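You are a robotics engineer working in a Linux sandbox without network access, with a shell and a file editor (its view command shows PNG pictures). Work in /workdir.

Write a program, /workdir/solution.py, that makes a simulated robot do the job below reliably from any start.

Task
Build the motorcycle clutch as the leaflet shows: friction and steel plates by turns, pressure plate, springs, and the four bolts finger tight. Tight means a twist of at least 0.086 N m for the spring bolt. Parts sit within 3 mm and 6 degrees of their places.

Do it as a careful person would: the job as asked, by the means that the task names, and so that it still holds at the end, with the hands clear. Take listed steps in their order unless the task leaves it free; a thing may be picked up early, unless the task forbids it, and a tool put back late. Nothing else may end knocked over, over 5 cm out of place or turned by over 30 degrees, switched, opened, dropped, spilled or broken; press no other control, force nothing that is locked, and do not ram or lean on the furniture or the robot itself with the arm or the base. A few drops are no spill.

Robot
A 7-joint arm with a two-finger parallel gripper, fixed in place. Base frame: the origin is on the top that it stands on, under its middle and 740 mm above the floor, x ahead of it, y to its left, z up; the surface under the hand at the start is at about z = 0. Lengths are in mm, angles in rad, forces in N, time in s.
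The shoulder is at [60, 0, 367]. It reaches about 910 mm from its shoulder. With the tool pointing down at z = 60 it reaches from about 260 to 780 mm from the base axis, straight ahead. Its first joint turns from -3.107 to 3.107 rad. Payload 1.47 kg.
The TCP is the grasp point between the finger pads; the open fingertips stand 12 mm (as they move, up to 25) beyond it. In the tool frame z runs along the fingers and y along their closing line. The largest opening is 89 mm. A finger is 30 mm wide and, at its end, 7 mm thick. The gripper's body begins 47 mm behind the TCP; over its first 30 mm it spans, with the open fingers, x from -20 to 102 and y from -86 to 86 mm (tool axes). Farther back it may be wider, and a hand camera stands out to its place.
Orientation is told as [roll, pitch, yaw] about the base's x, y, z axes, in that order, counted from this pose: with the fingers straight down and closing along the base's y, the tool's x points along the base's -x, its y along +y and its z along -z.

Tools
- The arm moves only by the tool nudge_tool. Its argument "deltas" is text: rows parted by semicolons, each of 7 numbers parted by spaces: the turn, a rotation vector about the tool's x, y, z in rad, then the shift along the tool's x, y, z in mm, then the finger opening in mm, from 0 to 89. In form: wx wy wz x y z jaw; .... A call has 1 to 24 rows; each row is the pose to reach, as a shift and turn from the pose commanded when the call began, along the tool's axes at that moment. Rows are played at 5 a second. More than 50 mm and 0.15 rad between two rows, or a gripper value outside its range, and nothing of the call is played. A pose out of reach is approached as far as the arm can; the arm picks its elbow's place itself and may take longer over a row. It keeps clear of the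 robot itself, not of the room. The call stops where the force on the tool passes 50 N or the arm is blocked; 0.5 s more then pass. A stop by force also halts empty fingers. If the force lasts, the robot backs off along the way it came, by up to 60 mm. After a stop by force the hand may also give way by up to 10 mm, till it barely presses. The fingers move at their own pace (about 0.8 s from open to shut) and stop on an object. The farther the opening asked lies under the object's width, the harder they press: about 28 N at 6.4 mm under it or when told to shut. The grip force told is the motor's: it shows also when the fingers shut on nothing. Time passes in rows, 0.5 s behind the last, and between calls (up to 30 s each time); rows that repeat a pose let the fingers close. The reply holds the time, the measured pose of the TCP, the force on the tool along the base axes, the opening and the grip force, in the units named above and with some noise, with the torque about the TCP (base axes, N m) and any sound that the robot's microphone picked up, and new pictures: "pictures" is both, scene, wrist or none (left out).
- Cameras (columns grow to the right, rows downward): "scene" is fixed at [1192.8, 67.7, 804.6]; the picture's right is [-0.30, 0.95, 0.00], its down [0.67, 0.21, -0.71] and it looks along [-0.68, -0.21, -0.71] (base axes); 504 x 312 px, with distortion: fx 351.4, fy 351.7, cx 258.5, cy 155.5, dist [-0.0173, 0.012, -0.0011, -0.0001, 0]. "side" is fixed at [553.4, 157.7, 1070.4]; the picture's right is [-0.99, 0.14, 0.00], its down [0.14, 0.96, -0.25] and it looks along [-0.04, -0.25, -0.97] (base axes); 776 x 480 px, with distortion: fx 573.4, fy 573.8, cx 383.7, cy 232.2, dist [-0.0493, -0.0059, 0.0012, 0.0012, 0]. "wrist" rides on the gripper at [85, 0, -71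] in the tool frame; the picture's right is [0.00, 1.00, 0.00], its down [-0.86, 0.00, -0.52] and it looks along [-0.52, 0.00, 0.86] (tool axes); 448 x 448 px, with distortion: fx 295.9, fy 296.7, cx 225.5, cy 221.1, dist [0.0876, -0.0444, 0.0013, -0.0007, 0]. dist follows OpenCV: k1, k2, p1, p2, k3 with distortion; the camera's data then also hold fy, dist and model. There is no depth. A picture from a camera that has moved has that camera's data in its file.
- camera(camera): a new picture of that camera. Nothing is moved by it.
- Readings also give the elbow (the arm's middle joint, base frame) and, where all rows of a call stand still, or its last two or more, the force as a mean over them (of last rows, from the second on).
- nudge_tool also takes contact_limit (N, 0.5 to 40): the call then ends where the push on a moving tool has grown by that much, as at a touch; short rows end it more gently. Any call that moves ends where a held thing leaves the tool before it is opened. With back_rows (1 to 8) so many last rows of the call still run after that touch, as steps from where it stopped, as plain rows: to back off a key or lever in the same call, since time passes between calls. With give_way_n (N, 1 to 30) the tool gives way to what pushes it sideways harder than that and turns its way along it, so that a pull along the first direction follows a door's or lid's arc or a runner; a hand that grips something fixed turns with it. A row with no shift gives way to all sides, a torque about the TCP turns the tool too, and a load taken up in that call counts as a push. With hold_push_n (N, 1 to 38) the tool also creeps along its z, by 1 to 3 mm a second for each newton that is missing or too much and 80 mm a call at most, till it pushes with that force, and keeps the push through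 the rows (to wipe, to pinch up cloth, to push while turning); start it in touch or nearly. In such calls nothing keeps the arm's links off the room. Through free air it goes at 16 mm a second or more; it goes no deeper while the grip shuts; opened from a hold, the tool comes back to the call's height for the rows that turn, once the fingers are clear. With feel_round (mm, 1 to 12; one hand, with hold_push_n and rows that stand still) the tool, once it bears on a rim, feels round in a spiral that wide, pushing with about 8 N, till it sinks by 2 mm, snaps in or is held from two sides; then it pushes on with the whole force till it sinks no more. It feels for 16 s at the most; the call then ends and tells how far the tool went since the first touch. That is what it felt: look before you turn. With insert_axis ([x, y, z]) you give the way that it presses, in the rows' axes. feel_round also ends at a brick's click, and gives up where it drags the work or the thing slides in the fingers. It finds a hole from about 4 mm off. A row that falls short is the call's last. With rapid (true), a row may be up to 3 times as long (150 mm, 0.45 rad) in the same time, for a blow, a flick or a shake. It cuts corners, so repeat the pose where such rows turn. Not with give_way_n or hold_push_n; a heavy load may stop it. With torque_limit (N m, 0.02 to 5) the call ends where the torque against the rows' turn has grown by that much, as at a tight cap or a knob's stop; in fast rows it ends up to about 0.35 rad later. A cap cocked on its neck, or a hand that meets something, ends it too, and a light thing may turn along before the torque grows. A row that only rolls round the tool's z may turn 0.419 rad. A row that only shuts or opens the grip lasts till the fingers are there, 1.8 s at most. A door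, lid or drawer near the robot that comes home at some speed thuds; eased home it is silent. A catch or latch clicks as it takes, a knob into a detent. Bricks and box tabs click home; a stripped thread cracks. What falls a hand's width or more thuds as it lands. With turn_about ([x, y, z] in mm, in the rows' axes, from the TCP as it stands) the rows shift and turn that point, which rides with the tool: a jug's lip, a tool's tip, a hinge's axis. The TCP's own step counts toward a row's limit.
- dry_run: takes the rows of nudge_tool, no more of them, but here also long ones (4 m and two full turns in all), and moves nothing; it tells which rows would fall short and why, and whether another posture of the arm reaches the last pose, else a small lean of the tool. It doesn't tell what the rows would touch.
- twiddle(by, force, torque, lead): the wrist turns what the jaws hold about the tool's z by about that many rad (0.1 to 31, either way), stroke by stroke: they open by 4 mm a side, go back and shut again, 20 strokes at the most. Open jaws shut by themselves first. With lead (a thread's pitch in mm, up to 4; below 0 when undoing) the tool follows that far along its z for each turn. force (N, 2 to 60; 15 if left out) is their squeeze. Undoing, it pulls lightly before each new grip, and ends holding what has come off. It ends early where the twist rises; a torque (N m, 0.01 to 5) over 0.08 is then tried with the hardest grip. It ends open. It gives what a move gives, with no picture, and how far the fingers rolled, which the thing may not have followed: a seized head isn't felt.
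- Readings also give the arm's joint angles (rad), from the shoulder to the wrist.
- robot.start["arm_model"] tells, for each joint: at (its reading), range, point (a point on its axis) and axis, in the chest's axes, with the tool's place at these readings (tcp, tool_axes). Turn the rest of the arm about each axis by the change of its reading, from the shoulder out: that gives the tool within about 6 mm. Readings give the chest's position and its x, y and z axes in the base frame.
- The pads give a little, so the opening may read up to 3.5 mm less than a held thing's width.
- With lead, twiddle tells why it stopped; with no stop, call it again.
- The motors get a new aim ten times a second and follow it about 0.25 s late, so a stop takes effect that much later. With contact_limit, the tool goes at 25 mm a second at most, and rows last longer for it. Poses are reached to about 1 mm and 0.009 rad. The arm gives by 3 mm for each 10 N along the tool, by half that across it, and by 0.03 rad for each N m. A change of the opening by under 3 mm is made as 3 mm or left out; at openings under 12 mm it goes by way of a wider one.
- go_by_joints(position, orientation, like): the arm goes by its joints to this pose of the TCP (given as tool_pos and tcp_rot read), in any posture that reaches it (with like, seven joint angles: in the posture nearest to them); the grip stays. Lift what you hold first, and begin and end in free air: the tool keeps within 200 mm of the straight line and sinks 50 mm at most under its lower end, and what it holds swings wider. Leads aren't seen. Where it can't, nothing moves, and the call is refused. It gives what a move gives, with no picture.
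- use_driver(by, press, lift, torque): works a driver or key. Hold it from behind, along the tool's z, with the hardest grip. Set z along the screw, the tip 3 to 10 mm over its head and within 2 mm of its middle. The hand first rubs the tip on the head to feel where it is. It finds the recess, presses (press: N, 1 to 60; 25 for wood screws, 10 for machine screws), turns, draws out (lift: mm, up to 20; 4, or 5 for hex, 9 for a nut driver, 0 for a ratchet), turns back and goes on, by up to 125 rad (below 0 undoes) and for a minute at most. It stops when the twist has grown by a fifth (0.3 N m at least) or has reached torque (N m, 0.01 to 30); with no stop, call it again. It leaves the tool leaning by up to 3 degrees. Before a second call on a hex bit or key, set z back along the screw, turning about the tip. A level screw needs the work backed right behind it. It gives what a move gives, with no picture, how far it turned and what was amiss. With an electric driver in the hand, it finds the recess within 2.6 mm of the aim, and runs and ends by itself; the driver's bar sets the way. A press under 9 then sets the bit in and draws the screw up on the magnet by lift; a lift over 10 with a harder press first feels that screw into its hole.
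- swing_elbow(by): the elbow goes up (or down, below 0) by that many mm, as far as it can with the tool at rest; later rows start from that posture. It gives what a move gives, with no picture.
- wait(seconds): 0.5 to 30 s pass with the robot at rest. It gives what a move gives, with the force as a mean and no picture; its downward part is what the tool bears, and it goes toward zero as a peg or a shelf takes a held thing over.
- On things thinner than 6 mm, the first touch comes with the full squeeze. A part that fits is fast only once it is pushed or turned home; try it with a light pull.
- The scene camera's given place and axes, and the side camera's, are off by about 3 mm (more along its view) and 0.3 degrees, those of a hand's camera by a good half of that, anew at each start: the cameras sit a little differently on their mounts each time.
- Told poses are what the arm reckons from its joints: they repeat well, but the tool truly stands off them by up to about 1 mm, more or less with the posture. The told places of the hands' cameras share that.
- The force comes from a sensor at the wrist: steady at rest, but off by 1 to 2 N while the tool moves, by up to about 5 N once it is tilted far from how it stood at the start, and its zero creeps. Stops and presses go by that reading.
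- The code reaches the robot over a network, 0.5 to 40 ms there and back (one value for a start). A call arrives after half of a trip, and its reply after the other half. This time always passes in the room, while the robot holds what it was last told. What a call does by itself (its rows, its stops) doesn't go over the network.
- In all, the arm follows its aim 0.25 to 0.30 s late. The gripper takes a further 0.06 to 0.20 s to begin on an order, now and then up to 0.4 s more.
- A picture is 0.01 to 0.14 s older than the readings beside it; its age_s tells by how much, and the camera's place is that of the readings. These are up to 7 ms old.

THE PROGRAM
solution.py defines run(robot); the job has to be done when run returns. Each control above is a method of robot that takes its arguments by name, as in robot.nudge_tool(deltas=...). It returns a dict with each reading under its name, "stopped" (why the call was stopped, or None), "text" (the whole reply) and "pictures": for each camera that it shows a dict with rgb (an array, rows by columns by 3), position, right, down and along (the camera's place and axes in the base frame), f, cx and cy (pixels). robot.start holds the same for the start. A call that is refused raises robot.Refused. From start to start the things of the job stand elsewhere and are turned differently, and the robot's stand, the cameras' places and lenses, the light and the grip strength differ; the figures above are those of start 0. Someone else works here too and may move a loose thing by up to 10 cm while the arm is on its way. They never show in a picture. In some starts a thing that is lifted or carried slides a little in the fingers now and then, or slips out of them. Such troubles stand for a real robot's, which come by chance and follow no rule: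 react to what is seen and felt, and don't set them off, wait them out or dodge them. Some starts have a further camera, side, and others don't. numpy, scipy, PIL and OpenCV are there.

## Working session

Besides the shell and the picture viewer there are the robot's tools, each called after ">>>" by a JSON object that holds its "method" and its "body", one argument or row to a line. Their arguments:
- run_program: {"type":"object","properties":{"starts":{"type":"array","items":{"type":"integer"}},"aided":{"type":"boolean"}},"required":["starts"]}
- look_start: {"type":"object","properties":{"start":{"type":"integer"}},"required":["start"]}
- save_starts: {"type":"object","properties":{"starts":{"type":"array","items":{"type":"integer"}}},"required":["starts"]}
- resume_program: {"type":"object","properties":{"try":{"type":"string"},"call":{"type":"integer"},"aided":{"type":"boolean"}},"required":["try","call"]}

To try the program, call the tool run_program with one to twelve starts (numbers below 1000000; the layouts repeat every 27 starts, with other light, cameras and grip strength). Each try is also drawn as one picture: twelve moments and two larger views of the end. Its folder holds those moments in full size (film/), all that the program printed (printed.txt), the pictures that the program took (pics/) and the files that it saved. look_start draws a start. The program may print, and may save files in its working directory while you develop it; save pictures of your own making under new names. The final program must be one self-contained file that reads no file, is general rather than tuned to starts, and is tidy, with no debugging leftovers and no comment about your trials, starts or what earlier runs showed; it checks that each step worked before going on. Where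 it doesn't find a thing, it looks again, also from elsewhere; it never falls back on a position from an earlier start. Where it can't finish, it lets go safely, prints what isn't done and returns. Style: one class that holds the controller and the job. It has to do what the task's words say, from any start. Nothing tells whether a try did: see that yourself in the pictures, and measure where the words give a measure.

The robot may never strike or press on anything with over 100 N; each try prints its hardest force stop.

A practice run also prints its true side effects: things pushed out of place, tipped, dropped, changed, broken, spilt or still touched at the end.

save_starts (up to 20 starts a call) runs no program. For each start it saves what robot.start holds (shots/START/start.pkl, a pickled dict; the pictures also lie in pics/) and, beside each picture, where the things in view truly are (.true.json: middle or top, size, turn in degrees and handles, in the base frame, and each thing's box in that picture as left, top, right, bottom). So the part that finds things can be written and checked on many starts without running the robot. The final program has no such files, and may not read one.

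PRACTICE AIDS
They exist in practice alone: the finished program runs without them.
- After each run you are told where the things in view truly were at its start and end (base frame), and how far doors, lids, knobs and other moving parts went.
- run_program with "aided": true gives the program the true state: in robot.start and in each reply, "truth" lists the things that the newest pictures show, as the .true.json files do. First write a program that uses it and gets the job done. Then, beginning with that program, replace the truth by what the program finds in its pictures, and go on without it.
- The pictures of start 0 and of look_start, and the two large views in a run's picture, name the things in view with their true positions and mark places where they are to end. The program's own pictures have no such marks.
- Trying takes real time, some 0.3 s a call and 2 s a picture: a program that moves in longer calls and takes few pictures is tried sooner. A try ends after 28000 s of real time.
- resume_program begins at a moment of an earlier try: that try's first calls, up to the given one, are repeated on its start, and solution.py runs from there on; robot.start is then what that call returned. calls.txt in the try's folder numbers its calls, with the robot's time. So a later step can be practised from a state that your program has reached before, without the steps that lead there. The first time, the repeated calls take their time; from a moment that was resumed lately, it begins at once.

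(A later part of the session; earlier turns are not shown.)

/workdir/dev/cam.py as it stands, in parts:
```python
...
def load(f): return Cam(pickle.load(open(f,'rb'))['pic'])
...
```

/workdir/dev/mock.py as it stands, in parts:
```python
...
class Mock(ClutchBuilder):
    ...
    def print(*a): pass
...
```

>>> {"method": "run_program", "body": {
  "starts": [195,196,197,199,202,205,206,209,211,212,215,218]
}}

```text
start 195: the program ran to its end; ended at 1837 s after 914 calls; force stops 0; side effects: none; picture: runs/059_start195/film.png
truly, at the start (base frame, mm): friction plate middle [695.0, 257.0, 18.0], turned 180.0 degrees; steel plate middle [316.0, 258.0, 17.0], turned -177.0 degrees; friction plate middle [695.0, 97.0, 18.0], turned 180.0 degrees; steel plate middle [325.0, 97.0, 17.0], turned 180.0 degrees; friction plate middle [850.0, 257.0, 18.0], turned 180.0 degrees; steel plate middle [170.0, 257.0, 17.0], turned 180.0 degrees; friction plate middle [850.0, 97.0, 18.0], turned 180.0 degrees; pressure plate middle [181.0, 115.0, 18.0], turned 168.0 degrees; clutch spring middle [588.0, 198.0, 11.0], turned -14.0 degrees; clutch spring middle [523.0, 250.0, 17.0], turned 179.0 degrees; clutch spring middle [434.0, 213.0, 11.0], turned 173.0 degrees; clutch spring middle [422.0, 169.0, 11.0], turned -76.0 degrees; spring bolt middle [592.0, 278.0, 17.0], turned -91.0 degrees; spring bolt middle [535.0, 309.0, 14.0], turned 180.0 degrees; spring bolt middle [463.0, 345.0, 11.0], turned -52.0 degrees; spring bolt middle [435.0, 309.0, 14.0], turned 180.0 degrees
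truly, at the end (base frame, mm): friction plate middle [509.0, 116.0, 51.0], turned 90.0 degrees; steel plate middle [510.0, 117.0, 53.0], turned 88.0 degrees; friction plate middle [510.0, 116.0, 55.0], turned 90.0 degrees; steel plate middle [510.0, 117.0, 58.0], turned 89.0 degrees; friction plate middle [510.0, 117.0, 65.0], turned 90.0 degrees; steel plate middle [510.0, 116.0, 62.0], turned 90.0 degrees; friction plate middle [510.0, 116.0, 60.0], turned 90.0 degrees; pressure plate middle [510.0, 117.0, 78.0], turned 90.0 degrees; clutch spring middle [529.0, 98.0, 86.0], turned -28.0 degrees; clutch spring middle [491.0, 97.0, 86.0], turned 174.0 degrees; clutch spring middle [491.0, 136.0, 86.0], turned -173.0 degrees; clutch spring middle [528.0, 136.0, 86.0], turned -43.0 degrees; spring bolt middle [491.0, 136.0, 97.0], turned -13.0 degrees; spring bolt middle [491.0, 98.0, 97.0], turned -127.0 degrees; spring bolt middle [529.0, 136.0, 97.0], turned 149.0 degrees; spring bolt middle [529.0, 98.0, 97.0], turned -125.0 degrees
Setback: the pressure plate has moved.
Setback: the bolt does not go in.
Setback: the bolt slipped out of the fingers.
Setback: the bolt is not in its seat.
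Setback: the bolt has to be taken anew.
The clutch is built.

start 196: the program ran to its end; ended at 1643 s after 776 calls; force stops 0; side effects: none; picture: runs/059_start196/film.png
truly, at the start (base frame, mm): friction plate middle [673.0, -168.0, 18.0], turned 135.0 degrees; steel plate middle [405.0, 97.0, 17.0], turned 138.0 degrees; friction plate middle [560.0, -281.0, 18.0], turned 135.0 degrees; steel plate middle [296.0, -14.0, 17.0], turned 139.0 degrees; friction plate middle [783.0, -278.0, 18.0], turned 135.0 degrees; steel plate middle [302.0, 203.0, 17.0], turned 135.0 degrees; friction plate middle [670.0, -391.0, 18.0], turned 135.0 degrees; pressure plate middle [201.0, 97.0, 18.0], turned 133.0 degrees; clutch spring middle [566.0, -127.0, 11.0], turned 48.0 degrees; clutch spring middle [526.0, -79.0, 11.0], turned 32.0 degrees; clutch spring middle [490.0, -53.0, 11.0], turned 24.0 degrees; clutch spring middle [476.0, -16.0, 11.0], turned -108.0 degrees; spring bolt middle [665.0, -45.0, 11.0], turned 96.0 degrees; spring bolt middle [637.0, -2.0, 11.0], turned -161.0 degrees; spring bolt middle [561.0, 17.0, 14.0], turned 135.0 degrees; spring bolt middle [577.0, 80.0, 11.0], turned -115.0 degrees
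truly, at the end (base frame, mm): friction plate middle [443.0, -137.0, 51.0], turned 45.0 degrees; steel plate middle [443.0, -136.0, 53.0], turned 46.0 degrees; friction plate middle [443.0, -137.0, 55.0], turned 44.0 degrees; steel plate middle [443.0, -136.0, 58.0], turned 44.0 degrees; friction plate middle [443.0, -136.0, 65.0], turned 45.0 degrees; steel plate middle [443.0, -137.0, 62.0], turned 46.0 degrees; friction plate middle [444.0, -136.0, 60.0], turned 45.0 degrees; pressure plate middle [443.0, -136.0, 78.0], turned 45.0 degrees; clutch spring middle [471.0, -136.0, 86.0], turned 50.0 degrees; clutch spring middle [443.0, -109.0, 86.0], turned -15.0 degrees; clutch spring middle [443.0, -164.0, 86.0], turned -65.0 degrees; clutch spring middle [416.0, -137.0, 86.0], turned -144.0 degrees; spring bolt middle [470.0, -136.0, 97.0], turned 74.0 degrees; spring bolt middle [443.0, -109.0, 97.0], turned -177.0 degrees; spring bolt middle [416.0, -136.0, 97.0], turned -133.0 degrees; spring bolt middle [443.0, -163.0, 97.0], turned -125.0 degrees
Setback: the pressure plate has moved.
The clutch is built.

start 197: the program ran to its end; ended at 1548 s after 727 calls; force stops 0; side effects: none; picture: runs/059_start197/film.png
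truly, at the start (base frame, mm): friction plate middle [355.0, -7.0, 18.0], turned 0.0 degrees; steel plate middle [749.0, -11.0, 17.0], turned 2.0 degrees; friction plate middle [355.0, 153.0, 18.0], turned 0.0 degrees; steel plate middle [726.0, 159.0, 17.0], turned 3.0 degrees; friction plate middle [200.0, -7.0, 18.0], turned 0.0 degrees; steel plate middle [880.0, -7.0, 17.0], turned 0.0 degrees; friction plate middle [200.0, 153.0, 18.0], turned 0.0 degrees; pressure plate middle [881.0, 134.0, 18.0], turned 0.0 degrees; clutch spring middle [481.0, 31.0, 11.0], turned 149.0 degrees; clutch spring middle [502.0, -13.0, 17.0], turned -4.0 degrees; clutch spring middle [529.0, 48.0, 11.0], turned -116.0 degrees; clutch spring middle [603.0, 43.0, 11.0], turned 75.0 degrees; spring bolt middle [394.0, -105.0, 11.0], turned -117.0 degrees; spring bolt middle [515.0, -59.0, 14.0], turned 0.0 degrees; spring bolt middle [565.0, -59.0, 14.0], turned 0.0 degrees; spring bolt middle [660.0, -98.0, 11.0], turned -14.0 degrees
truly, at the end (base frame, mm): friction plate middle [540.0, 132.0, 55.0], turned -90.0 degrees; steel plate middle [539.0, 133.0, 53.0], turned 91.0 degrees; friction plate middle [541.0, 132.0, 51.0], turned -90.0 degrees; steel plate middle [540.0, 134.0, 58.0], turned -90.0 degrees; friction plate middle [540.0, 133.0, 65.0], turned -90.0 degrees; steel plate middle [540.0, 133.0, 62.0], turned 91.0 degrees; friction plate middle [540.0, 132.0, 60.0], turned -90.0 degrees; pressure plate middle [540.0, 133.0, 78.0], turned 1.0 degrees; clutch spring middle [520.0, 114.0, 86.0], turned 154.0 degrees; clutch spring middle [559.0, 152.0, 86.0], turned 32.0 degrees; clutch spring middle [559.0, 114.0, 86.0], turned -29.0 degrees; clutch spring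 middle [521.0, 152.0, 86.0], turned 97.0 degrees; spring bolt middle [559.0, 114.0, 97.0], turned -55.0 degrees; spring bolt middle [521.0, 152.0, 97.0], turned 150.0 degrees; spring bolt middle [559.0, 152.0, 97.0], turned 104.0 degrees; spring bolt middle [521.0, 114.0, 97.0], turned 54.0 degrees
The clutch is built.

start 199: the program ran to its end; ended at 1679 s after 792 calls; force stops 0; side effects: none; picture: runs/059_start199/film.png
truly, at the start (base frame, mm): friction plate middle [673.0, -239.0, 18.0], turned 135.0 degrees; steel plate middle [412.0, 23.0, 17.0], turned 135.0 degrees; friction plate middle [560.0, -352.0, 18.0], turned 135.0 degrees; steel plate middle [292.0, -84.0, 17.0], turned 131.0 degrees; friction plate middle [783.0, -349.0, 18.0], turned 135.0 degrees; steel plate middle [302.0, 132.0, 17.0], turned 135.0 degrees; friction plate middle [670.0, -462.0, 18.0], turned 135.0 degrees; pressure plate middle [216.0, 30.0, 18.0], turned 137.0 degrees; clutch spring middle [568.0, -195.0, 8.0], turned -32.0 degrees; clutch spring middle [558.0, -96.0, 17.0], turned -104.0 degrees; clutch spring middle [521.0, -158.0, 11.0], turned -143.0 degrees; clutch spring middle [464.0, -88.0, 8.0], turned -48.0 degrees; spring bolt middle [666.0, -117.0, 11.0], turned 166.0 degrees; spring bolt middle [641.0, -90.0, 11.0], turned 149.0 degrees; spring bolt middle [590.0, -6.0, 11.0], turned -66.0 degrees; spring bolt middle [526.0, -18.0, 14.0], turned 135.0 degrees
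truly, at the end (base frame, mm): friction plate middle [443.0, -207.0, 51.0], turned 45.0 degrees; steel plate middle [444.0, -207.0, 53.0], turned 46.0 degrees; friction plate middle [444.0, -207.0, 55.0], turned 135.0 degrees; steel plate middle [443.0, -208.0, 58.0], turned 45.0 degrees; friction plate middle [443.0, -207.0, 65.0], turned 45.0 degrees; steel plate middle [443.0, -208.0, 62.0], turned 46.0 degrees; friction plate middle [443.0, -208.0, 60.0], turned -135.0 degrees; pressure plate middle [444.0, -207.0, 78.0], turned 136.0 degrees; clutch spring middle [443.0, -234.0, 86.0], turned 24.0 degrees; clutch spring middle [471.0, -207.0, 86.0], turned -123.0 degrees; clutch spring middle [443.0, -180.0, 86.0], turned 150.0 degrees; clutch spring middle [416.0, -207.0, 86.0], turned 169.0 degrees; spring bolt middle [470.0, -207.0, 97.0], turned 118.0 degrees; spring bolt middle [443.0, -180.0, 97.0], turned 171.0 degrees; spring bolt middle [443.0, -234.0, 97.0], turned -74.0 degrees; spring bolt middle [416.0, -207.0, 97.0], turned -177.0 degrees
Setback: the friction plate slipped out of the fingers.
Setback: the friction plate slipped out of the fingers.
The clutch is built.

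start 202: the program ran to its end; ended at 1501 s after 707 calls; force stops 0; side effects: none; picture: runs/059_start202/film.png
truly, at the start (base frame, mm): friction plate middle [695.0, 257.0, 18.0], turned 180.0 degrees; steel plate middle [322.0, 251.0, 17.0], turned 178.0 degrees; friction plate middle [695.0, 97.0, 18.0], turned 180.0 degrees; steel plate middle [325.0, 97.0, 17.0], turned 180.0 degrees; friction plate middle [850.0, 257.0, 18.0], turned 180.0 degrees; steel plate middle [170.0, 257.0, 17.0], turned 180.0 degrees; friction plate middle [850.0, 97.0, 18.0], turned 180.0 degrees; pressure plate middle [183.0, 125.0, 18.0], turned 175.0 degrees; clutch spring middle [572.0, 276.0, 17.0], turned -102.0 degrees; clutch spring middle [520.0, 218.0, 11.0], turned 85.0 degrees; clutch spring middle [474.0, 250.0, 17.0], turned -16.0 degrees; clutch spring middle [440.0, 277.0, 17.0], turned 85.0 degrees; spring bolt middle [585.0, 309.0, 14.0], turned 180.0 degrees; spring bolt middle [535.0, 309.0, 14.0], turned 180.0 degrees; spring bolt middle [461.0, 345.0, 11.0], turned 83.0 degrees; spring bolt middle [393.0, 351.0, 11.0], turned 153.0 degrees
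truly, at the end (base frame, mm): friction plate middle [510.0, 117.0, 51.0], turned 90.0 degrees; steel plate middle [509.0, 117.0, 53.0], turned 90.0 degrees; friction plate middle [510.0, 116.0, 55.0], turned 90.0 degrees; steel plate middle [511.0, 117.0, 58.0], turned 90.0 degrees; friction plate middle [511.0, 117.0, 65.0], turned 90.0 degrees; steel plate middle [510.0, 118.0, 62.0], turned 90.0 degrees; friction plate middle [510.0, 117.0, 60.0], turned 89.0 degrees; pressure plate middle [510.0, 117.0, 78.0], turned 180.0 degrees; clutch spring middle [530.0, 136.0, 86.0], turned -56.0 degrees; clutch spring middle [492.0, 136.0, 86.0], turned 43.0 degrees; clutch spring middle [492.0, 98.0, 86.0], turned -23.0 degrees; clutch spring middle [530.0, 98.0, 86.0], turned 69.0 degrees; spring bolt middle [491.0, 98.0, 97.0], turned -122.0 degrees; spring bolt middle [529.0, 98.0, 97.0], turned -158.0 degrees; spring bolt middle [529.0, 136.0, 97.0], turned 46.0 degrees; spring bolt middle [491.0, 136.0, 97.0], turned 147.0 degrees
The clutch is built.

start 205: the program ran to its end; ended at 2951 s after 1246 calls; force stops 0; side effects: none; picture: runs/059_start205/film.png
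truly, at the start (base frame, mm): friction plate middle [695.0, 257.0, 18.0], turned -180.0 degrees; steel plate middle [325.0, 257.0, 17.0], turned -180.0 degrees; friction plate middle [695.0, 97.0, 18.0], turned -180.0 degrees; steel plate middle [327.0, 97.0, 17.0], turned 179.0 degrees; friction plate middle [850.0, 257.0, 18.0], turned -180.0 degrees; steel plate middle [184.0, 256.0, 17.0], turned -177.0 degrees; friction plate middle [850.0, 97.0, 18.0], turned -180.0 degrees; pressure plate middle [185.0, 100.0, 18.0], turned -178.0 degrees; clutch spring middle [578.0, 204.0, 11.0], turned -69.0 degrees; clutch spring middle [568.0, 241.0, 17.0], turned 103.0 degrees; clutch spring middle [469.0, 270.0, 17.0], turned 61.0 degrees; clutch spring middle [417.0, 249.0, 17.0], turned 14.0 degrees; spring bolt middle [585.0, 309.0, 14.0], turned -180.0 degrees; spring bolt middle [546.0, 340.0, 11.0], turned -58.0 degrees; spring bolt middle [485.0, 309.0, 14.0], turned -180.0 degrees; spring bolt middle [348.0, 355.0, 11.0], turned 115.0 degrees
truly, at the end (base frame, mm): friction plate middle [510.0, 117.0, 51.0], turned 90.0 degrees; steel plate middle [510.0, 116.0, 53.0], turned 90.0 degrees; friction plate middle [510.0, 117.0, 55.0], turned 180.0 degrees; steel plate middle [511.0, 117.0, 58.0], turned 90.0 degrees; friction plate middle [510.0, 116.0, 65.0], turned 90.0 degrees; steel plate middle [510.0, 117.0, 62.0], turned 91.0 degrees; friction plate middle [510.0, 117.0, 60.0], turned -90.0 degrees; pressure plate middle [510.0, 117.0, 78.0], turned 90.0 degrees; clutch spring middle [528.0, 136.0, 86.0], turned -53.0 degrees; clutch spring middle [491.0, 136.0, 86.0], turned 86.0 degrees; clutch spring middle [491.0, 97.0, 86.0], turned 38.0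 degrees; clutch spring middle [529.0, 97.0, 86.0], turned 4.0 degrees; spring bolt middle [529.0, 98.0, 97.0], turned -149.0 degrees; spring bolt middle [529.0, 136.0, 97.0], turned 80.0 degrees; spring bolt middle [491.0, 98.0, 97.0], turned -113.0 degrees; spring bolt middle [491.0, 136.0, 97.0], turned -176.0 degrees
Setback: the friction plate slipped out of the fingers.
Setback: the friction plate is not in its seat.
Setback: the friction plate slipped out of the fingers.
Setback: the pressure plate slipped out of the fingers.
Setback: the bolt slipped out of the fingers.
Setback: the fingers missed the bolt.
Setback: a move fell short: None.
Setback: the bolt has to be taken anew.
The clutch is built.

start 206: the program ran to its end; ended at 1811 s after 861 calls; force stops 0; side effects: none; picture: runs/059_start206/film.png
truly, at the start (base frame, mm): friction plate middle [673.0, -168.0, 18.0], turned 135.0 degrees; steel plate middle [412.0, 93.0, 17.0], turned 135.0 degrees; friction plate middle [560.0, -281.0, 18.0], turned 135.0 degrees; steel plate middle [298.0, -20.0, 17.0], turned 135.0 degrees; friction plate middle [783.0, -278.0, 18.0], turned 135.0 degrees; steel plate middle [309.0, 187.0, 17.0], turned 132.0 degrees; friction plate middle [670.0, -391.0, 18.0], turned 135.0 degrees; pressure plate middle [216.0, 81.0, 18.0], turned 135.0 degrees; clutch spring middle [558.0, -134.0, 8.0], turned -86.0 degrees; clutch spring middle [573.0, -71.0, 17.0], turned 119.0 degrees; clutch spring middle [520.0, -60.0, 11.0], turned -39.0 degrees; clutch spring middle [507.0, -6.0, 17.0], turned -154.0 degrees; spring bolt middle [632.0, -54.0, 14.0], turned 135.0 degrees; spring bolt middle [597.0, -18.0, 14.0], turned 135.0 degrees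; spring bolt middle [561.0, 17.0, 14.0], turned 135.0 degrees; spring bolt middle [560.0, 71.0, 11.0], turned -109.0 degrees
truly, at the end (base frame, mm): friction plate middle [443.0, -137.0, 51.0], turned 45.0 degrees; steel plate middle [444.0, -136.0, 53.0], turned 45.0 degrees; friction plate middle [444.0, -136.0, 55.0], turned -45.0 degrees; steel plate middle [444.0, -136.0, 58.0], turned 180.0 degrees; friction plate middle [444.0, -136.0, 65.0], turned 45.0 degrees; steel plate middle [443.0, -137.0, 62.0], turned 44.0 degrees; friction plate middle [444.0, -136.0, 60.0], turned 45.0 degrees; pressure plate middle [444.0, -137.0, 78.0], turned 46.0 degrees; clutch spring middle [417.0, -137.0, 86.0], turned -155.0 degrees; clutch spring middle [470.0, -136.0, 86.0], turned 150.0 degrees; clutch spring middle [444.0, -110.0, 86.0], turned -119.0 degrees; clutch spring middle [444.0, -163.0, 86.0], turned -155.0 degrees; spring bolt middle [443.0, -163.0, 97.0], turned 174.0 degrees; spring bolt middle [416.0, -136.0, 97.0], turned -137.0 degrees; spring bolt middle [443.0, -109.0, 97.0], turned -177.0 degrees; spring bolt middle [470.0, -136.0, 97.0], turned -162.0 degrees
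Setback: the friction plate slipped out of the fingers.
Setback: the friction plate is not in its seat.
Setback: the steel plate slipped out of the fingers.
Setback: the steel plate slipped out of the fingers.
Setback: the spring slipped out of the fingers.
Setback: the spring is not in its seat.
The clutch is built.

start 209: the program ran to its end; ended at 1769 s after 878 calls; force stops 0; side effects: none; picture: runs/059_start209/film.png
truly, at the start (base frame, mm): friction plate middle [708.0, -133.0, 18.0], turned 135.0 degrees; steel plate middle [438.0, 137.0, 17.0], turned 137.0 degrees; friction plate middle [595.0, -246.0, 18.0], turned 135.0 degrees; steel plate middle [316.0, 33.0, 17.0], turned 129.0 degrees; friction plate middle [818.0, -243.0, 18.0], turned 135.0 degrees; steel plate middle [342.0, 232.0, 17.0], turned 135.0 degrees; friction plate middle [705.0, -356.0, 18.0], turned 135.0 degrees; pressure plate middle [228.0, 133.0, 18.0], turned 134.0 degrees; clutch spring middle [615.0, -37.0, 17.0], turned 128.0 degrees; clutch spring middle [589.0, -64.0, 11.0], turned 160.0 degrees; clutch spring middle [546.0, 17.0, 17.0], turned 131.0 degrees; clutch spring middle [502.0, 57.0, 17.0], turned 144.0 degrees; spring bolt middle [713.0, -6.0, 9.0], turned -49.0 degrees; spring bolt middle [600.0, 4.0, 17.0], turned -113.0 degrees; spring bolt middle [610.0, 83.0, 11.0], turned 71.0 degrees; spring bolt middle [510.0, 190.0, 11.0], turned -26.0 degrees
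truly, at the end (base frame, mm): friction plate middle [478.0, -101.0, 51.0], turned 45.0 degrees; steel plate middle [478.0, -101.0, 53.0], turned 45.0 degrees; friction plate middle [479.0, -101.0, 55.0], turned 46.0 degrees; steel plate middle [479.0, -101.0, 58.0], turned 45.0 degrees; friction plate middle [478.0, -101.0, 65.0], turned 45.0 degrees; steel plate middle [479.0, -102.0, 62.0], turned 45.0 degrees; friction plate middle [478.0, -101.0, 60.0], turned 45.0 degrees; pressure plate middle [479.0, -101.0, 78.0], turned 134.0 degrees; clutch spring middle [452.0, -102.0, 86.0], turned 140.0 degrees; clutch spring middle [479.0, -128.0, 86.0], turned 146.0 degrees; clutch spring middle [478.0, -75.0, 86.0], turned 122.0 degrees; clutch spring middle [506.0, -100.0, 86.0], turned 138.0 degrees; spring bolt middle [479.0, -128.0, 97.0], turned 155.0 degrees; spring bolt middle [452.0, -101.0, 97.0], turned 0.0 degrees; spring bolt middle [479.0, -74.0, 97.0], turned 138.0 degrees; spring bolt middle [506.0, -101.0, 97.0], turned -17.0 degrees
Setback: the friction plate slipped out of the fingers.
Setback: the friction plate is not in its seat.
Setback: the pressure plate slipped out of the fingers.
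Setback: the pressure plate slipped out of the fingers.
Setback: the bolt has to be taken anew.
The clutch is built.

start 211: the program ran to its end; ended at 1665 s after 773 calls; force stops 0; side effects: none; picture: runs/059_start211/film.png
truly, at the start (base frame, mm): friction plate middle [695.0, 157.0, 18.0], turned 180.0 degrees; steel plate middle [320.0, 160.0, 17.0], turned 175.0 degrees; friction plate middle [695.0, -3.0, 18.0], turned 180.0 degrees; steel plate middle [325.0, -3.0, 17.0], turned 180.0 degrees; friction plate middle [850.0, 157.0, 18.0], turned 180.0 degrees; steel plate middle [170.0, 157.0, 17.0], turned 180.0 degrees; friction plate middle [850.0, -3.0, 18.0], turned 180.0 degrees; pressure plate middle [192.0, 5.0, 18.0], turned -177.0 degrees; clutch spring middle [586.0, 142.0, 17.0], turned 7.0 degrees; clutch spring middle [538.0, 116.0, 8.0], turned 4.0 degrees; clutch spring middle [464.0, 107.0, 8.0], turned 4.0 degrees; clutch spring middle [413.0, 110.0, 11.0], turned -65.0 degrees; spring bolt middle [662.0, 248.0, 11.0], turned 61.0 degrees; spring bolt middle [520.0, 249.0, 9.0], turned -92.0 degrees; spring bolt middle [485.0, 209.0, 14.0], turned 180.0 degrees; spring bolt middle [416.0, 255.0, 11.0], turned 119.0 degrees
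truly, at the end (base frame, mm): friction plate middle [510.0, 17.0, 51.0], turned 90.0 degrees; steel plate middle [511.0, 17.0, 53.0], turned 90.0 degrees; friction plate middle [510.0, 16.0, 55.0], turned 90.0 degrees; steel plate middle [510.0, 17.0, 58.0], turned 89.0 degrees; friction plate middle [510.0, 16.0, 65.0], turned 90.0 degrees; steel plate middle [509.0, 17.0, 62.0], turned 90.0 degrees; friction plate middle [510.0, 16.0, 60.0], turned -90.0 degrees; pressure plate middle [510.0, 17.0, 78.0], turned -90.0 degrees; clutch spring middle [529.0, 36.0, 86.0], turned -72.0 degrees; clutch spring middle [529.0, -2.0, 86.0], turned 122.0 degrees; clutch spring middle [491.0, -3.0, 86.0], turned -102.0 degrees; clutch spring middle [491.0, 36.0, 86.0], turned -71.0 degrees; spring bolt middle [529.0, 36.0, 97.0], turned 40.0 degrees; spring bolt middle [491.0, 36.0, 97.0], turned -32.0 degrees; spring bolt middle [491.0, -2.0, 97.0], turned 168.0 degrees; spring bolt middle [529.0, -2.0, 97.0], turned 96.0 degrees
The clutch is built.

start 212: the program ran to its end; ended at 1842 s after 847 calls; force stops 0; side effects: none; picture: runs/059_start212/film.png
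truly, at the start (base frame, mm): friction plate middle [695.0, 257.0, 18.0], turned 180.0 degrees; steel plate middle [310.0, 264.0, 17.0], turned -179.0 degrees; friction plate middle [695.0, 97.0, 18.0], turned 180.0 degrees; steel plate middle [325.0, 97.0, 17.0], turned 180.0 degrees; friction plate middle [850.0, 257.0, 18.0], turned 180.0 degrees; steel plate middle [173.0, 240.0, 17.0], turned 178.0 degrees; friction plate middle [850.0, 97.0, 18.0], turned 180.0 degrees; pressure plate middle [193.0, 90.0, 18.0], turned -177.0 degrees; clutch spring middle [603.0, 247.0, 17.0], turned -138.0 degrees; clutch spring middle [540.0, 240.0, 17.0], turned 116.0 degrees; clutch spring middle [464.0, 201.0, 11.0], turned -72.0 degrees; clutch spring middle [449.0, 260.0, 17.0], turned -171.0 degrees; spring bolt middle [585.0, 309.0, 14.0], turned 180.0 degrees; spring bolt middle [572.0, 354.0, 11.0], turned -42.0 degrees; spring bolt middle [454.0, 347.0, 11.0], turned 131.0 degrees; spring bolt middle [412.0, 350.0, 9.0], turned -82.0 degrees
truly, at the end (base frame, mm): friction plate middle [510.0, 117.0, 60.0], turned 0.0 degrees; steel plate middle [510.0, 118.0, 53.0], turned 90.0 degrees; friction plate middle [510.0, 116.0, 51.0], turned 180.0 degrees; steel plate middle [510.0, 117.0, 58.0], turned 90.0 degrees; friction plate middle [510.0, 116.0, 65.0], turned -90.0 degrees; steel plate middle [510.0, 117.0, 62.0], turned 180.0 degrees; friction plate middle [510.0, 117.0, 55.0], turned 90.0 degrees; pressure plate middle [510.0, 117.0, 78.0], turned -180.0 degrees; clutch spring middle [528.0, 136.0, 86.0], turned -92.0 degrees; clutch spring middle [491.0, 137.0, 86.0], turned -174.0 degrees; clutch spring middle [529.0, 98.0, 86.0], turned -175.0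 degrees; clutch spring middle [491.0, 98.0, 86.0], turned -165.0 degrees; spring bolt middle [529.0, 98.0, 97.0], turned -146.0 degrees; spring bolt middle [491.0, 136.0, 97.0], turned -23.0 degrees; spring bolt middle [529.0, 136.0, 97.0], turned 107.0 degrees; spring bolt middle [491.0, 98.0, 97.0], turned 89.0 degrees
Setback: the friction plate slipped out of the fingers.
Setback: the friction plate has to be taken anew.
Setback: the friction plate slipped out of the fingers.
Setback: the friction plate slipped out of the fingers.
The clutch is built.

start 215: the program ran to its end; ended at 1570 s after 750 calls; force stops 0; side effects: none; picture: runs/059_start215/film.png
truly, at the start (base frame, mm): friction plate middle [682.0, 257.0, 18.0], turned -177.0 degrees; steel plate middle [319.0, 254.0, 17.0], turned -175.0 degrees; friction plate middle [695.0, 97.0, 18.0], turned 180.0 degrees; steel plate middle [315.0, 103.0, 17.0], turned -179.0 degrees; friction plate middle [850.0, 257.0, 18.0], turned 180.0 degrees; steel plate middle [170.0, 257.0, 17.0], turned 180.0 degrees; friction plate middle [850.0, 97.0, 18.0], turned 180.0 degrees; pressure plate middle [176.0, 111.0, 18.0], turned 173.0 degrees; clutch spring middle [585.0, 261.0, 17.0], turned 180.0 degrees; clutch spring middle [545.0, 213.0, 8.0], turned -173.0 degrees; clutch spring middle [476.0, 275.0, 17.0], turned -158.0 degrees; clutch spring middle [435.0, 244.0, 17.0], turned 31.0 degrees; spring bolt middle [585.0, 309.0, 14.0], turned 180.0 degrees; spring bolt middle [535.0, 309.0, 14.0], turned 180.0 degrees; spring bolt middle [512.0, 357.0, 11.0], turned 67.0 degrees; spring bolt middle [403.0, 326.0, 11.0], turned -8.0 degrees
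truly, at the end (base frame, mm): friction plate middle [510.0, 116.0, 51.0], turned 90.0 degrees; steel plate middle [510.0, 116.0, 53.0], turned 90.0 degrees; friction plate middle [510.0, 117.0, 55.0], turned 90.0 degrees; steel plate middle [509.0, 117.0, 58.0], turned 89.0 degrees; friction plate middle [510.0, 117.0, 65.0], turned 90.0 degrees; steel plate middle [510.0, 117.0, 62.0], turned 91.0 degrees; friction plate middle [510.0, 117.0, 60.0], turned 90.0 degrees; pressure plate middle [510.0, 117.0, 78.0], turned 180.0 degrees; clutch spring middle [530.0, 98.0, 86.0], turned 157.0 degrees; clutch spring middle [491.0, 98.0, 86.0], turned 143.0 degrees; clutch spring middle [491.0, 136.0, 86.0], turned 110.0 degrees; clutch spring middle [530.0, 136.0, 86.0], turned -25.0 degrees; spring bolt middle [491.0, 98.0, 97.0], turned -100.0 degrees; spring bolt middle [529.0, 98.0, 97.0], turned -164.0 degrees; spring bolt middle [491.0, 136.0, 97.0], turned 82.0 degrees; spring bolt middle [529.0, 136.0, 97.0], turned -17.0 degrees
The clutch is built.

start 218: the program ran to its end; ended at 1690 s after 849 calls; force stops 0; side effects: none; picture: runs/059_start218/film.png
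truly, at the start (base frame, mm): friction plate middle [709.0, -204.0, 18.0], turned 135.0 degrees; steel plate middle [447.0, 67.0, 17.0], turned 137.0 degrees; friction plate middle [595.0, -317.0, 18.0], turned 135.0 degrees; steel plate middle [329.0, -44.0, 17.0], turned 133.0 degrees; friction plate middle [818.0, -313.0, 18.0], turned 135.0 degrees; steel plate middle [337.0, 168.0, 17.0], turned 135.0 degrees; friction plate middle [705.0, -426.0, 18.0], turned 135.0 degrees; pressure plate middle [233.0, 64.0, 18.0], turned 139.0 degrees; clutch spring middle [581.0, -149.0, 11.0], turned -159.0 degrees; clutch spring middle [607.0, -99.0, 17.0], turned 121.0 degrees; clutch spring middle [566.0, -111.0, 11.0], turned -35.0 degrees; clutch spring middle [512.0, -4.0, 17.0], turned -103.0 degrees; spring bolt middle [697.0, -74.0, 11.0], turned 16.0 degrees; spring bolt middle [651.0, -21.0, 11.0], turned 89.0 degrees; spring bolt middle [581.0, -42.0, 17.0], turned -2.0 degrees; spring bolt middle [589.0, 47.0, 11.0], turned -61.0 degrees
truly, at the end (base frame, mm): friction plate middle [479.0, -172.0, 51.0], turned 45.0 degrees; steel plate middle [479.0, -171.0, 53.0], turned 45.0 degrees; friction plate middle [479.0, -172.0, 55.0], turned 45.0 degrees; steel plate middle [479.0, -173.0, 58.0], turned 45.0 degrees; friction plate middle [478.0, -172.0, 65.0], turned 45.0 degrees; steel plate middle [479.0, -171.0, 62.0], turned 45.0 degrees; friction plate middle [479.0, -172.0, 60.0], turned 46.0 degrees; pressure plate middle [479.0, -172.0, 78.0], turned 45.0 degrees; clutch spring middle [505.0, -172.0, 86.0], turned -159.0 degrees; clutch spring middle [479.0, -145.0, 86.0], turned 129.0 degrees; clutch spring middle [479.0, -198.0, 86.0],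 turned -66.0 degrees; clutch spring middle [452.0, -172.0, 86.0], turned -103.0 degrees; spring bolt middle [506.0, -172.0, 97.0], turned 25.0 degrees; spring bolt middle [479.0, -199.0, 97.0], turned 123.0 degrees; spring bolt middle [452.0, -172.0, 97.0], turned 34.0 degrees; spring bolt middle [479.0, -145.0, 97.0], turned -59.0 degrees
Setback: the pressure plate does not go in.
The clutch is built.
```

```bash
cd /workdir; md5sum solution.py runs/059_start218/solution.py; grep -l "pressure plate has moved\|pressure plate does not go" runs/*/printed.txt | tr '\n' ' '; echo; python3 - <<'EOF'
import json,glob,numpy as np
for r,lo,hi in ((195,290,400),(196,290,400),(218,290,470)):
    print('\n',r)
    for f in sorted(glob.glob(f'runs/059_start{r}/pics/*_wrist.json')):
        n=int(f.split('/')[-1].split('_')[0]); d=json.load(open(f))
        if lo<n<hi: print(n,np.round(d['position']).astype(int).tolist(),np.round(d['along'],2).tolist(),end=' | ')
EOF
```

```text
c2c22ead38f3776d00afdc2227f0bebb  solution.py
c2c22ead38f3776d00afdc2227f0bebb  runs/059_start218/solution.py
runs/037_start59/printed.txt runs/043_start139/printed.txt runs/045_start170/printed.txt runs/046_start174/printed.txt runs/046_start175/printed.txt runs/059_start195/printed.txt runs/059_start196/printed.txt runs/059_start218/printed.txt 

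 195
294 [771, 343, 119] [0.25, -0.53, -0.81] | 298 [597, 194, 205] [-0.53, -0.25, -0.81] | 300 [596, 194, 188] [-0.53, -0.25, -0.81] | 313 [600, 117, 255] [-0.43, 0.0, -0.9] | 315 [161, 151, 274] [0.07, -0.13, -0.99] | 320 [297, 192, 128] [-0.7, -0.46, -0.54] | 324 [324, 200, 216] [-0.56, -0.32, -0.77] | 326 [311, 192, 330] [-0.37, -0.21, -0.9] | 328 [94, 117, 354] [0.24, -0.0, -0.97] | 330 [241, 81, 273] [-0.14, 0.08, -0.99] | 336 [242, 235, 129] [-0.21, -0.81, -0.55] | 338 [238, 222, 96] [-0.21, -0.81, -0.55] | 344 [235, 210, 90] [-0.22, -0.81, -0.55] | 350 [624, 116, 182] [-0.84, 0.01, -0.55] | 352 [624, 116, 167] [-0.84, 0.01, -0.55] | 364 [600, 117, 265] [-0.43, 0.0, -0.9] | 367 [604, 252, 188] [-0.43, -0.0, -0.9] | 372 [481, 322, 188] [0.21, -0.37, -0.9] | 378 [596, 293, 176] [-0.45, -0.25, -0.86] | 380 [596, 292, 140] [-0.45, -0.26, -0.86] | 392 [598, 291, 132] [-0.45, -0.25, -0.86] | 396 [564, 139, 228] [-0.45, -0.25, -0.86] | 398 [564, 139, 211] [-0.44, -0.25, -0.86] | 
 196
293 [546, -154, 213] [-0.42, 0.31, -0.85] | 295 [545, -156, 194] [-0.42, 0.32, -0.85] | 306 [488, -216, 254] [-0.22, 0.37, -0.9] | 308 [180, 131, 272] [0.08, -0.14, -0.99] | 314 [302, 193, 127] [-0.61, -0.58, -0.54] | 318 [221, 62, 274] [-0.08, 0.14, -0.99] | 320 [276, 228, 330] [-0.21, -0.37, -0.9] | 322 [395, -15, 283] [-0.56, 0.32, -0.77] | 325 [250, 50, 267] [0.0, 0.24, -0.97] | 329 [340, 198, 147] [-0.55, -0.51, -0.66] | 331 [333, 190, 113] [-0.55, -0.5, -0.67] | 339 [328, 186, 104] [-0.55, -0.51, -0.66] | 344 [518, -211, 197] [-0.53, 0.53, -0.66] | 346 [517, -212, 178] [-0.53, 0.53, -0.66] | 356 [521, -182, 265] [-0.37, 0.21, -0.9] | 359 [545, -58, 183] [-0.37, 0.21, -0.9] | 364 [474, 64, 183] [0.0, -0.43, -0.9] | 370 [546, 21, 172] [-0.43, -0.23, -0.87] | 372 [547, 22, 137] [-0.43, -0.24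, -0.87] | 378 [547, 22, 128] [-0.44, -0.23, -0.87] | 382 [500, -139, 226] [-0.51, 0.01, -0.86] | 384 [500, -137, 210] [-0.51, 0.01, -0.86] | 393 [489, -137, 240] [-0.43, -0.0, -0.9] | 397 [571, -55, 184] [-0.43, 0.01, -0.9] | 
 218
293 [828, -196, 119] [-0.21, -0.53, -0.82] | 298 [591, -180, 206] [-0.52, 0.22, -0.83] | 300 [591, -180, 190] [-0.51, 0.22, -0.83] | 314 [525, -249, 255] [-0.22, 0.37, -0.9] | 317 [215, 100, 272] [0.08, -0.14, -0.99] | 322 [326, 171, 125] [-0.56, -0.63, -0.53] | 324 [317, 159, 96] [-0.56, -0.63, -0.54] | 332 [310, 150, 89] [-0.56, -0.63, -0.54] | 337 [557, -253, 180] [-0.58, 0.61, -0.54] | 339 [557, -254, 163] [-0.58, 0.61, -0.54] | 411 [556, -253, 162] [-0.58, 0.61, -0.54] | 415 [557, -255, 178] [-0.58, 0.62, -0.53] | 417 [557, -255, 162] [-0.58, 0.61, -0.54] | 426 [525, -250, 265] [-0.22, 0.37, -0.9] | 429 [551, -73, 184] [-0.21, 0.37, -0.9] | 435 [552, 68, 184] [-0.21, -0.37, -0.9] | 441 [586, -56, 173] [-0.44, 0.31, -0.84] | 443 [586, -54, 137] [-0.44, 0.31, -0.84] | 448 [585, -54, 127] [-0.45, 0.31, -0.84] | 453 [525, -214, 228] [-0.44, 0.26, -0.86] | 455 [524, -215, 211] [-0.43, 0.26, -0.86] | 464 [516, -208, 240] [-0.37, 0.21, -0.9] | 467 [640, -151, 193] [-0.37, 0.21, -0.91] | 
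```

View /workdir/runs/059_start205/film.png

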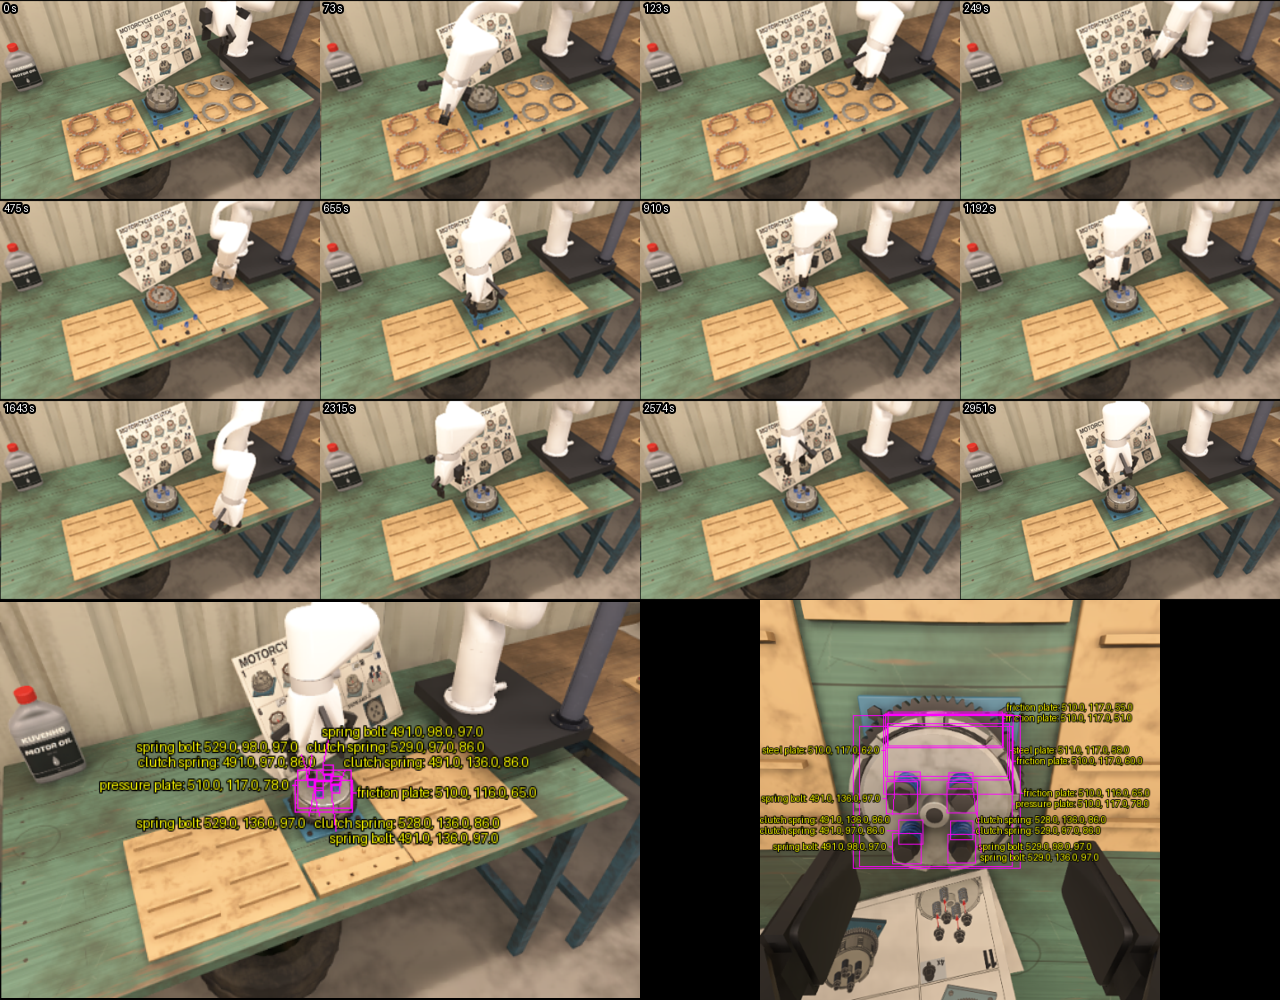

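```bash
cd /workdir && md5sum solution.py dev/final_059.py && python -m py_compile solution.py && echo compiled && wc -l solution.py && grep -nE "open\(|pickle|truth|imwrite|np\.save|np\.load" solution.py | head
```

```text
c2c22ead38f3776d00afdc2227f0bebb  solution.py
c2c22ead38f3776d00afdc2227f0bebb  dev/final_059.py
compiled
1659 solution.py
```

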